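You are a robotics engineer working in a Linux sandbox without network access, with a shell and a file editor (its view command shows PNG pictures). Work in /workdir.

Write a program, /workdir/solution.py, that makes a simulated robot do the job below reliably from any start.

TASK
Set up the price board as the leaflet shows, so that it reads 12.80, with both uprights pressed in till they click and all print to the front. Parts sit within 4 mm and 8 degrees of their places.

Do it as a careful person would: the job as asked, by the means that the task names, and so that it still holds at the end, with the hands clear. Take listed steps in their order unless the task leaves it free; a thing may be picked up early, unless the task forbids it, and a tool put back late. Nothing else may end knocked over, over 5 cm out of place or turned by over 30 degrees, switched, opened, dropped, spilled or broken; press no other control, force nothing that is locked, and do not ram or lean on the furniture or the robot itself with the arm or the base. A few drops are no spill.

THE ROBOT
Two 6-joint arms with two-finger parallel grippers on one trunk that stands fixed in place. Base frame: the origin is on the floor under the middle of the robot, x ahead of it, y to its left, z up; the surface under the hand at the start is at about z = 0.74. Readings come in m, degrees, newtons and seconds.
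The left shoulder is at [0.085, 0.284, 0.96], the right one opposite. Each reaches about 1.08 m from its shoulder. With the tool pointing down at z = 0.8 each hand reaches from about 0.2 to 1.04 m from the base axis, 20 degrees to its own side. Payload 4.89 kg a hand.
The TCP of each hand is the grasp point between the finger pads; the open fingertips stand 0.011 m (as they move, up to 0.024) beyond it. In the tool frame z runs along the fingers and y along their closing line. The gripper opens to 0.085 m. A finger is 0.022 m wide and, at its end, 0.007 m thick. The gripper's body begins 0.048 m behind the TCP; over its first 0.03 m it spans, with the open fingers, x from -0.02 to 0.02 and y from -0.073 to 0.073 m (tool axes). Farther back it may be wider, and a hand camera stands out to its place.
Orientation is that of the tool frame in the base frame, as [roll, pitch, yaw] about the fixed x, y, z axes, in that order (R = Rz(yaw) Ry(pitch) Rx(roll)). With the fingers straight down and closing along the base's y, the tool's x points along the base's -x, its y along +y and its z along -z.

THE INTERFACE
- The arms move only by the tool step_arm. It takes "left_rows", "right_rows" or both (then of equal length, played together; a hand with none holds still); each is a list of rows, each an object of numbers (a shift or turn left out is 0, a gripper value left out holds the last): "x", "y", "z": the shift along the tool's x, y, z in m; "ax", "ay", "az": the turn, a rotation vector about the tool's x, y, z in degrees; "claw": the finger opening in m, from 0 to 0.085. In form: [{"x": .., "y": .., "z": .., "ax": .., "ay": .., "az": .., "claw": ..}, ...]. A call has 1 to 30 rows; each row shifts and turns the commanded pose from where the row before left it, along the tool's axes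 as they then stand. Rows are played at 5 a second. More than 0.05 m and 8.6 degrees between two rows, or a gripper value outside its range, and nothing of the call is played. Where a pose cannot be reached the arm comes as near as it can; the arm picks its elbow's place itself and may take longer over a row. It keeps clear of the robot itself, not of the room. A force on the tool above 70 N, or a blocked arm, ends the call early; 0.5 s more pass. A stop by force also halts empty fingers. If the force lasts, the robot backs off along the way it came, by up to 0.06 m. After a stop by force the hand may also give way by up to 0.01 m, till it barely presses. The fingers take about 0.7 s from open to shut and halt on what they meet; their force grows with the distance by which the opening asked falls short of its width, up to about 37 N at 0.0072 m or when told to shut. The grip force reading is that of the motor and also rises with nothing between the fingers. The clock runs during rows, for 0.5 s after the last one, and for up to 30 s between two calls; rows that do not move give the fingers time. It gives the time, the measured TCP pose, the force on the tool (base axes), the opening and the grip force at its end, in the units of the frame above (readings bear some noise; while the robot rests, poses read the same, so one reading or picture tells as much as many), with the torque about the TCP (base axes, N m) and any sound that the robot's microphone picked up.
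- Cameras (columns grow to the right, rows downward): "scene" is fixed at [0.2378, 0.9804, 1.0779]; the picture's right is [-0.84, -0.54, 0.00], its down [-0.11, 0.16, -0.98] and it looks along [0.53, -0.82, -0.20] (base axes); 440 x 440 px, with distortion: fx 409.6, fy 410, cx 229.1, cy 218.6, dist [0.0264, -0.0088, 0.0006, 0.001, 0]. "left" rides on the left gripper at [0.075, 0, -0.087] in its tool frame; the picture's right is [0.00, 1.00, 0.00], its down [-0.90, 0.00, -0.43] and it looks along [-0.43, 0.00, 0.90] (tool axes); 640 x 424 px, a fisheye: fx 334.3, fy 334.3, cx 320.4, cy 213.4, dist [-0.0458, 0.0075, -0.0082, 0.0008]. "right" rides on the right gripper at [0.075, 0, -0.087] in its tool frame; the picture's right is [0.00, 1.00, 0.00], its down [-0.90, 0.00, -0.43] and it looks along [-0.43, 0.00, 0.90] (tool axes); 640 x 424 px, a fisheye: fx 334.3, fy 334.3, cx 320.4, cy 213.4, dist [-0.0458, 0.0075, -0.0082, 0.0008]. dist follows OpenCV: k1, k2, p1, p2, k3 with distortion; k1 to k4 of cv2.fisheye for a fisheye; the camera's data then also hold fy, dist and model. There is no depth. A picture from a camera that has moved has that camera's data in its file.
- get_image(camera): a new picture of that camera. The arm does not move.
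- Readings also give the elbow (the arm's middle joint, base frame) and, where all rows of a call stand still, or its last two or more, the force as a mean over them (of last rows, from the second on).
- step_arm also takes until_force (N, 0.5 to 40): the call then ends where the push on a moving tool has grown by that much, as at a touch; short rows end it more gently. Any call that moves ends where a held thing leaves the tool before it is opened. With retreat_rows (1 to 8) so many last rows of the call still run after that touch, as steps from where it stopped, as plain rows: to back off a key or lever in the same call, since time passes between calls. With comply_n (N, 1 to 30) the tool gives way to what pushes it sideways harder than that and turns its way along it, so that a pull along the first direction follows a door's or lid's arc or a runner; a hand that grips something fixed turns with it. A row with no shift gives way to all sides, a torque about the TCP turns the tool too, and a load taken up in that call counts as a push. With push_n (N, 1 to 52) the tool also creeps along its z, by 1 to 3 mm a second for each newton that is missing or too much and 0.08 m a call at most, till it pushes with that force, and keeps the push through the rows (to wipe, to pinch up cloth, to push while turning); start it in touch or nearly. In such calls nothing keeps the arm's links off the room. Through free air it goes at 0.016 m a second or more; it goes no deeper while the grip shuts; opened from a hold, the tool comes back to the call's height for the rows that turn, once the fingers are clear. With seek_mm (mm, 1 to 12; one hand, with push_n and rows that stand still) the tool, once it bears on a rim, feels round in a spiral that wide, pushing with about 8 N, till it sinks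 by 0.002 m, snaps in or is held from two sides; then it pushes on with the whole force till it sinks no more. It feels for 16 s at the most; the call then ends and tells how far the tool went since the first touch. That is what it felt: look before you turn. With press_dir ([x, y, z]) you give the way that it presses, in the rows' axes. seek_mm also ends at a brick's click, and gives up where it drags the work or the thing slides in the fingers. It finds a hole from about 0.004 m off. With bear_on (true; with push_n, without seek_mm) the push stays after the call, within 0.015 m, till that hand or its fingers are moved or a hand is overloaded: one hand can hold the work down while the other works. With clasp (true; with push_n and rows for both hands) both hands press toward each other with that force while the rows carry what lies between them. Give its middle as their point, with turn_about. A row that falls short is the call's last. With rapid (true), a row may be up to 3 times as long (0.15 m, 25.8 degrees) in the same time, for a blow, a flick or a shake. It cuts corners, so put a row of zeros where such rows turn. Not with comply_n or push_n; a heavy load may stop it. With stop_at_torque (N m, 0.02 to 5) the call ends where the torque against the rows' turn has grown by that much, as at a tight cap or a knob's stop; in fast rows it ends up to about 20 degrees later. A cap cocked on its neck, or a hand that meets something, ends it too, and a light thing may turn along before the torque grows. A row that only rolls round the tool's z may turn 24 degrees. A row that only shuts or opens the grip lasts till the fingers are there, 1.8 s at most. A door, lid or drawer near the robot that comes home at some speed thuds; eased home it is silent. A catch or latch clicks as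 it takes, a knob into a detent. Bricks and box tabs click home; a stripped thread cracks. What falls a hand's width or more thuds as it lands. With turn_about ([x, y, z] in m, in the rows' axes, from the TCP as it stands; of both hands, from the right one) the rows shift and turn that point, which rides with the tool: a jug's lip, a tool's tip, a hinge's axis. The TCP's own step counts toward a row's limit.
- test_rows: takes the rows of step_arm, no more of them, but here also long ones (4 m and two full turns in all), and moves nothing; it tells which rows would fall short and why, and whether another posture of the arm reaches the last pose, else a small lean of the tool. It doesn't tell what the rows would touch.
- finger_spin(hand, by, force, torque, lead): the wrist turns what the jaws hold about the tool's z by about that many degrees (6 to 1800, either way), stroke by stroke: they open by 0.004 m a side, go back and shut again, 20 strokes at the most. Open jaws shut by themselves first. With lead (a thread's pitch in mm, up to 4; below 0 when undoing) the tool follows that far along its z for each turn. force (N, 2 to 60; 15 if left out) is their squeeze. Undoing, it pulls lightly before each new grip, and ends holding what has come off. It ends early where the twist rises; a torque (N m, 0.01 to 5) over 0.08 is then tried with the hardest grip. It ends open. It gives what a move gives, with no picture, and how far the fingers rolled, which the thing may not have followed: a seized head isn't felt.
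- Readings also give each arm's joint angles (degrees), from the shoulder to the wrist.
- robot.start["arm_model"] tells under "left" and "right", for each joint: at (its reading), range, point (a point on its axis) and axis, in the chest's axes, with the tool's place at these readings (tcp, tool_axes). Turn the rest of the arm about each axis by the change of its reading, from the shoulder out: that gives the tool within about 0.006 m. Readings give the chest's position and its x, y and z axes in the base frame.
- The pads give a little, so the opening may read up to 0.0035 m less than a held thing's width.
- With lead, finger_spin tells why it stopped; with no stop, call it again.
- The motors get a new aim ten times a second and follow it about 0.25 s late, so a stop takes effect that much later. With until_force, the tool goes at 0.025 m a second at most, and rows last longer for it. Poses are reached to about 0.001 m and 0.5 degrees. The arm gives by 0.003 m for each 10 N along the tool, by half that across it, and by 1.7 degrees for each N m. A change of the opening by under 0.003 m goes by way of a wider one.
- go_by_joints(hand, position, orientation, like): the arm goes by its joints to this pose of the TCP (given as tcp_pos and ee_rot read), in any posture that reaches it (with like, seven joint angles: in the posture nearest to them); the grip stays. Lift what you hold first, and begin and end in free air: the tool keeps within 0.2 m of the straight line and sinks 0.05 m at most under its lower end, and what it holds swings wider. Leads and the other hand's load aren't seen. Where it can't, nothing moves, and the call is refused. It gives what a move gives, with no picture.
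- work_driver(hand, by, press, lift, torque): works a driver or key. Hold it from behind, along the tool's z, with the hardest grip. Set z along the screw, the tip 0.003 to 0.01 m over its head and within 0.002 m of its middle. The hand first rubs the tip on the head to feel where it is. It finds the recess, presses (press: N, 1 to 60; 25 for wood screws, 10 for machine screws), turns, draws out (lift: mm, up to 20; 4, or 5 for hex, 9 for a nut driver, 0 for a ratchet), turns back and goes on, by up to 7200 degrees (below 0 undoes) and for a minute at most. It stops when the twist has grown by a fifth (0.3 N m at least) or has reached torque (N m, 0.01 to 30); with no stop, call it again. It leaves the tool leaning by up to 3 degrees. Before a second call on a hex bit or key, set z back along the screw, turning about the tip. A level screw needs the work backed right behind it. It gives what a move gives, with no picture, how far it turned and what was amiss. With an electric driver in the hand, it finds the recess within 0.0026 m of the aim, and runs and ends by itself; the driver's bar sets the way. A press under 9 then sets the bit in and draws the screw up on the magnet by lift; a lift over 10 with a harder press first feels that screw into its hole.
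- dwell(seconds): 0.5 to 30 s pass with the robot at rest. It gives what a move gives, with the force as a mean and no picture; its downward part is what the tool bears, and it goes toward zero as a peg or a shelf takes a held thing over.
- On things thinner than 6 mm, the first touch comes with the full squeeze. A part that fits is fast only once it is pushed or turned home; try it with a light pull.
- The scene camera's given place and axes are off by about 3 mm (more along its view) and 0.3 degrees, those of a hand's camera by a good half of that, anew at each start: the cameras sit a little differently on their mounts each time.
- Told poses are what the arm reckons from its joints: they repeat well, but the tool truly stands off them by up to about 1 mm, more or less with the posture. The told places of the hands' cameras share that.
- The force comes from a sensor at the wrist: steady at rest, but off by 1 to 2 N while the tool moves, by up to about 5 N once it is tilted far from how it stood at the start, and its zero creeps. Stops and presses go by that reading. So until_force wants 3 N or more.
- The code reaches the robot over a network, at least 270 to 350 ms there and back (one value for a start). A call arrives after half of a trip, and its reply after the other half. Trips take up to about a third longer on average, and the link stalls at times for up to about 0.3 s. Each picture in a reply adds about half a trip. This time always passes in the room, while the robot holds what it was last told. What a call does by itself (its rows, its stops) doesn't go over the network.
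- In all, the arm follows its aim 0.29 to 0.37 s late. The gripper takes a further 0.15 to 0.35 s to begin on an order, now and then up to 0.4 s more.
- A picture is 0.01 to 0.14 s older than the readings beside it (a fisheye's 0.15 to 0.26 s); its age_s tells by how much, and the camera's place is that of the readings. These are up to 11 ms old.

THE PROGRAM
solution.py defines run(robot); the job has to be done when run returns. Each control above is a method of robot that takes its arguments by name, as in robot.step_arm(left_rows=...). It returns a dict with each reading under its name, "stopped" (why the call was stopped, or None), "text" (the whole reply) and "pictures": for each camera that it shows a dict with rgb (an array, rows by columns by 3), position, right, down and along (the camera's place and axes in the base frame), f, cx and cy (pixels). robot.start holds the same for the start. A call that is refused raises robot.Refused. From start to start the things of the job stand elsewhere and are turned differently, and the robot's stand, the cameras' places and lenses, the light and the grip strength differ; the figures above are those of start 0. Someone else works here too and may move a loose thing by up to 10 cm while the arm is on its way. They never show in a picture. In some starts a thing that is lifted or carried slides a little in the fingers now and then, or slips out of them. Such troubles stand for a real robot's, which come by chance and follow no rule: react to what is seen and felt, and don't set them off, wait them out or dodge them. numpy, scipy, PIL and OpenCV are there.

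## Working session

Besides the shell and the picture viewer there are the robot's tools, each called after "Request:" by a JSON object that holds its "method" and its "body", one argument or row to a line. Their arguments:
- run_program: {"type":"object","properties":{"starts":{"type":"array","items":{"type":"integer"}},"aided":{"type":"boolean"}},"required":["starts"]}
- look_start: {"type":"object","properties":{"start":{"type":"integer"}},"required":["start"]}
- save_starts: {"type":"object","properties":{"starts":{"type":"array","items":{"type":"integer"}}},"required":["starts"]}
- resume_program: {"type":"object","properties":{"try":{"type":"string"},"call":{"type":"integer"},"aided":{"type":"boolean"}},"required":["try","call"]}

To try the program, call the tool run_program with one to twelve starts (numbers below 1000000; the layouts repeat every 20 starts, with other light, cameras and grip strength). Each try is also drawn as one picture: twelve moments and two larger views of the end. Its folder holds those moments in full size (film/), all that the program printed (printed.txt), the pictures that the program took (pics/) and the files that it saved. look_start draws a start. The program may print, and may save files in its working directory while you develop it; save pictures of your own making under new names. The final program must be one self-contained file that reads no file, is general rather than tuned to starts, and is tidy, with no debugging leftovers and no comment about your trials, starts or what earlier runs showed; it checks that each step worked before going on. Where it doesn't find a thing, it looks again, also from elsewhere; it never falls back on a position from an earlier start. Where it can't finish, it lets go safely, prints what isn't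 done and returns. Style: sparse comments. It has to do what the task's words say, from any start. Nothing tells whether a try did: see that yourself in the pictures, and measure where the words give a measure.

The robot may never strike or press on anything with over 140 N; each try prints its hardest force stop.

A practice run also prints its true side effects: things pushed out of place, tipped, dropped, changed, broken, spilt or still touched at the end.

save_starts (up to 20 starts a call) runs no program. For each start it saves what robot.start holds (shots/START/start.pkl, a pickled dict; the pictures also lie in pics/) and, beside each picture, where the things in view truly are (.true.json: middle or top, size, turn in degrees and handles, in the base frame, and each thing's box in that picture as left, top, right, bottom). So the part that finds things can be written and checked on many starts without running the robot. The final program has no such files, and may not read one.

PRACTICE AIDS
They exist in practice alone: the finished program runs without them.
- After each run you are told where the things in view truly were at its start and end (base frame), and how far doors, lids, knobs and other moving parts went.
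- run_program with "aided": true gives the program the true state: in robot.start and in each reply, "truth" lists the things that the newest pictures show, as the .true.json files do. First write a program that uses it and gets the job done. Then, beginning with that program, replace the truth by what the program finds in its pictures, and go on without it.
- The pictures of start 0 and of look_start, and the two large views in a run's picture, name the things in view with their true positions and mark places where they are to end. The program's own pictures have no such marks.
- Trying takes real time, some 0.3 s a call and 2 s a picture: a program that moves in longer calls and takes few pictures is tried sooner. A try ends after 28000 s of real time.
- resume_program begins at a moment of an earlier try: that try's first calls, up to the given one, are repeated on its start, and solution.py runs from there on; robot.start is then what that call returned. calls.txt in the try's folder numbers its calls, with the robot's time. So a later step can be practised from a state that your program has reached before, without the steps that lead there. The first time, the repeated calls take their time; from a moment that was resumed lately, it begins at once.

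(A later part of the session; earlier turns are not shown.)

View /workdir/v/a.png

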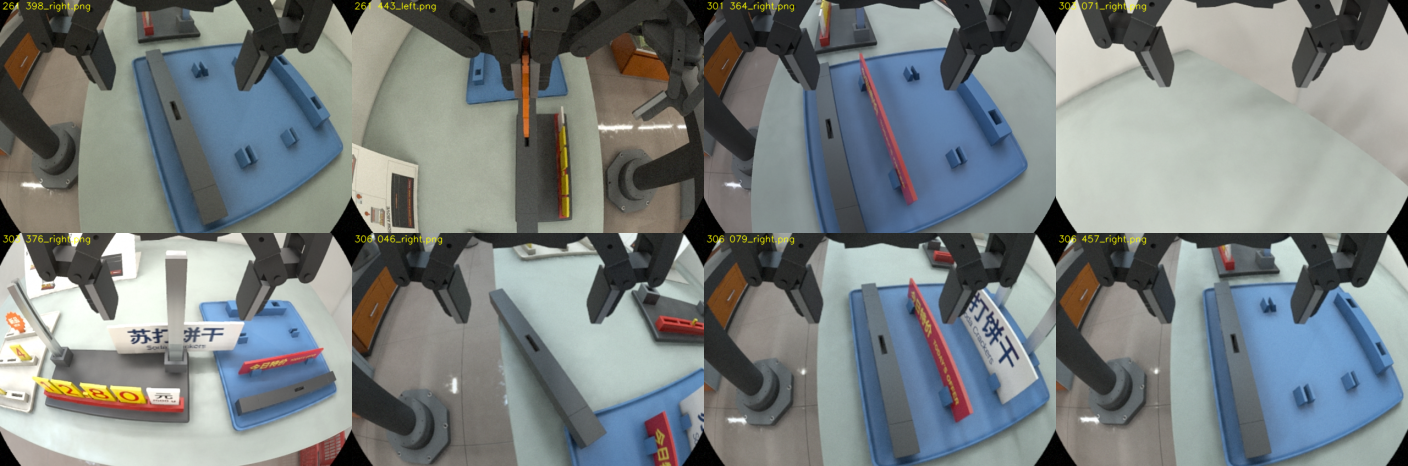

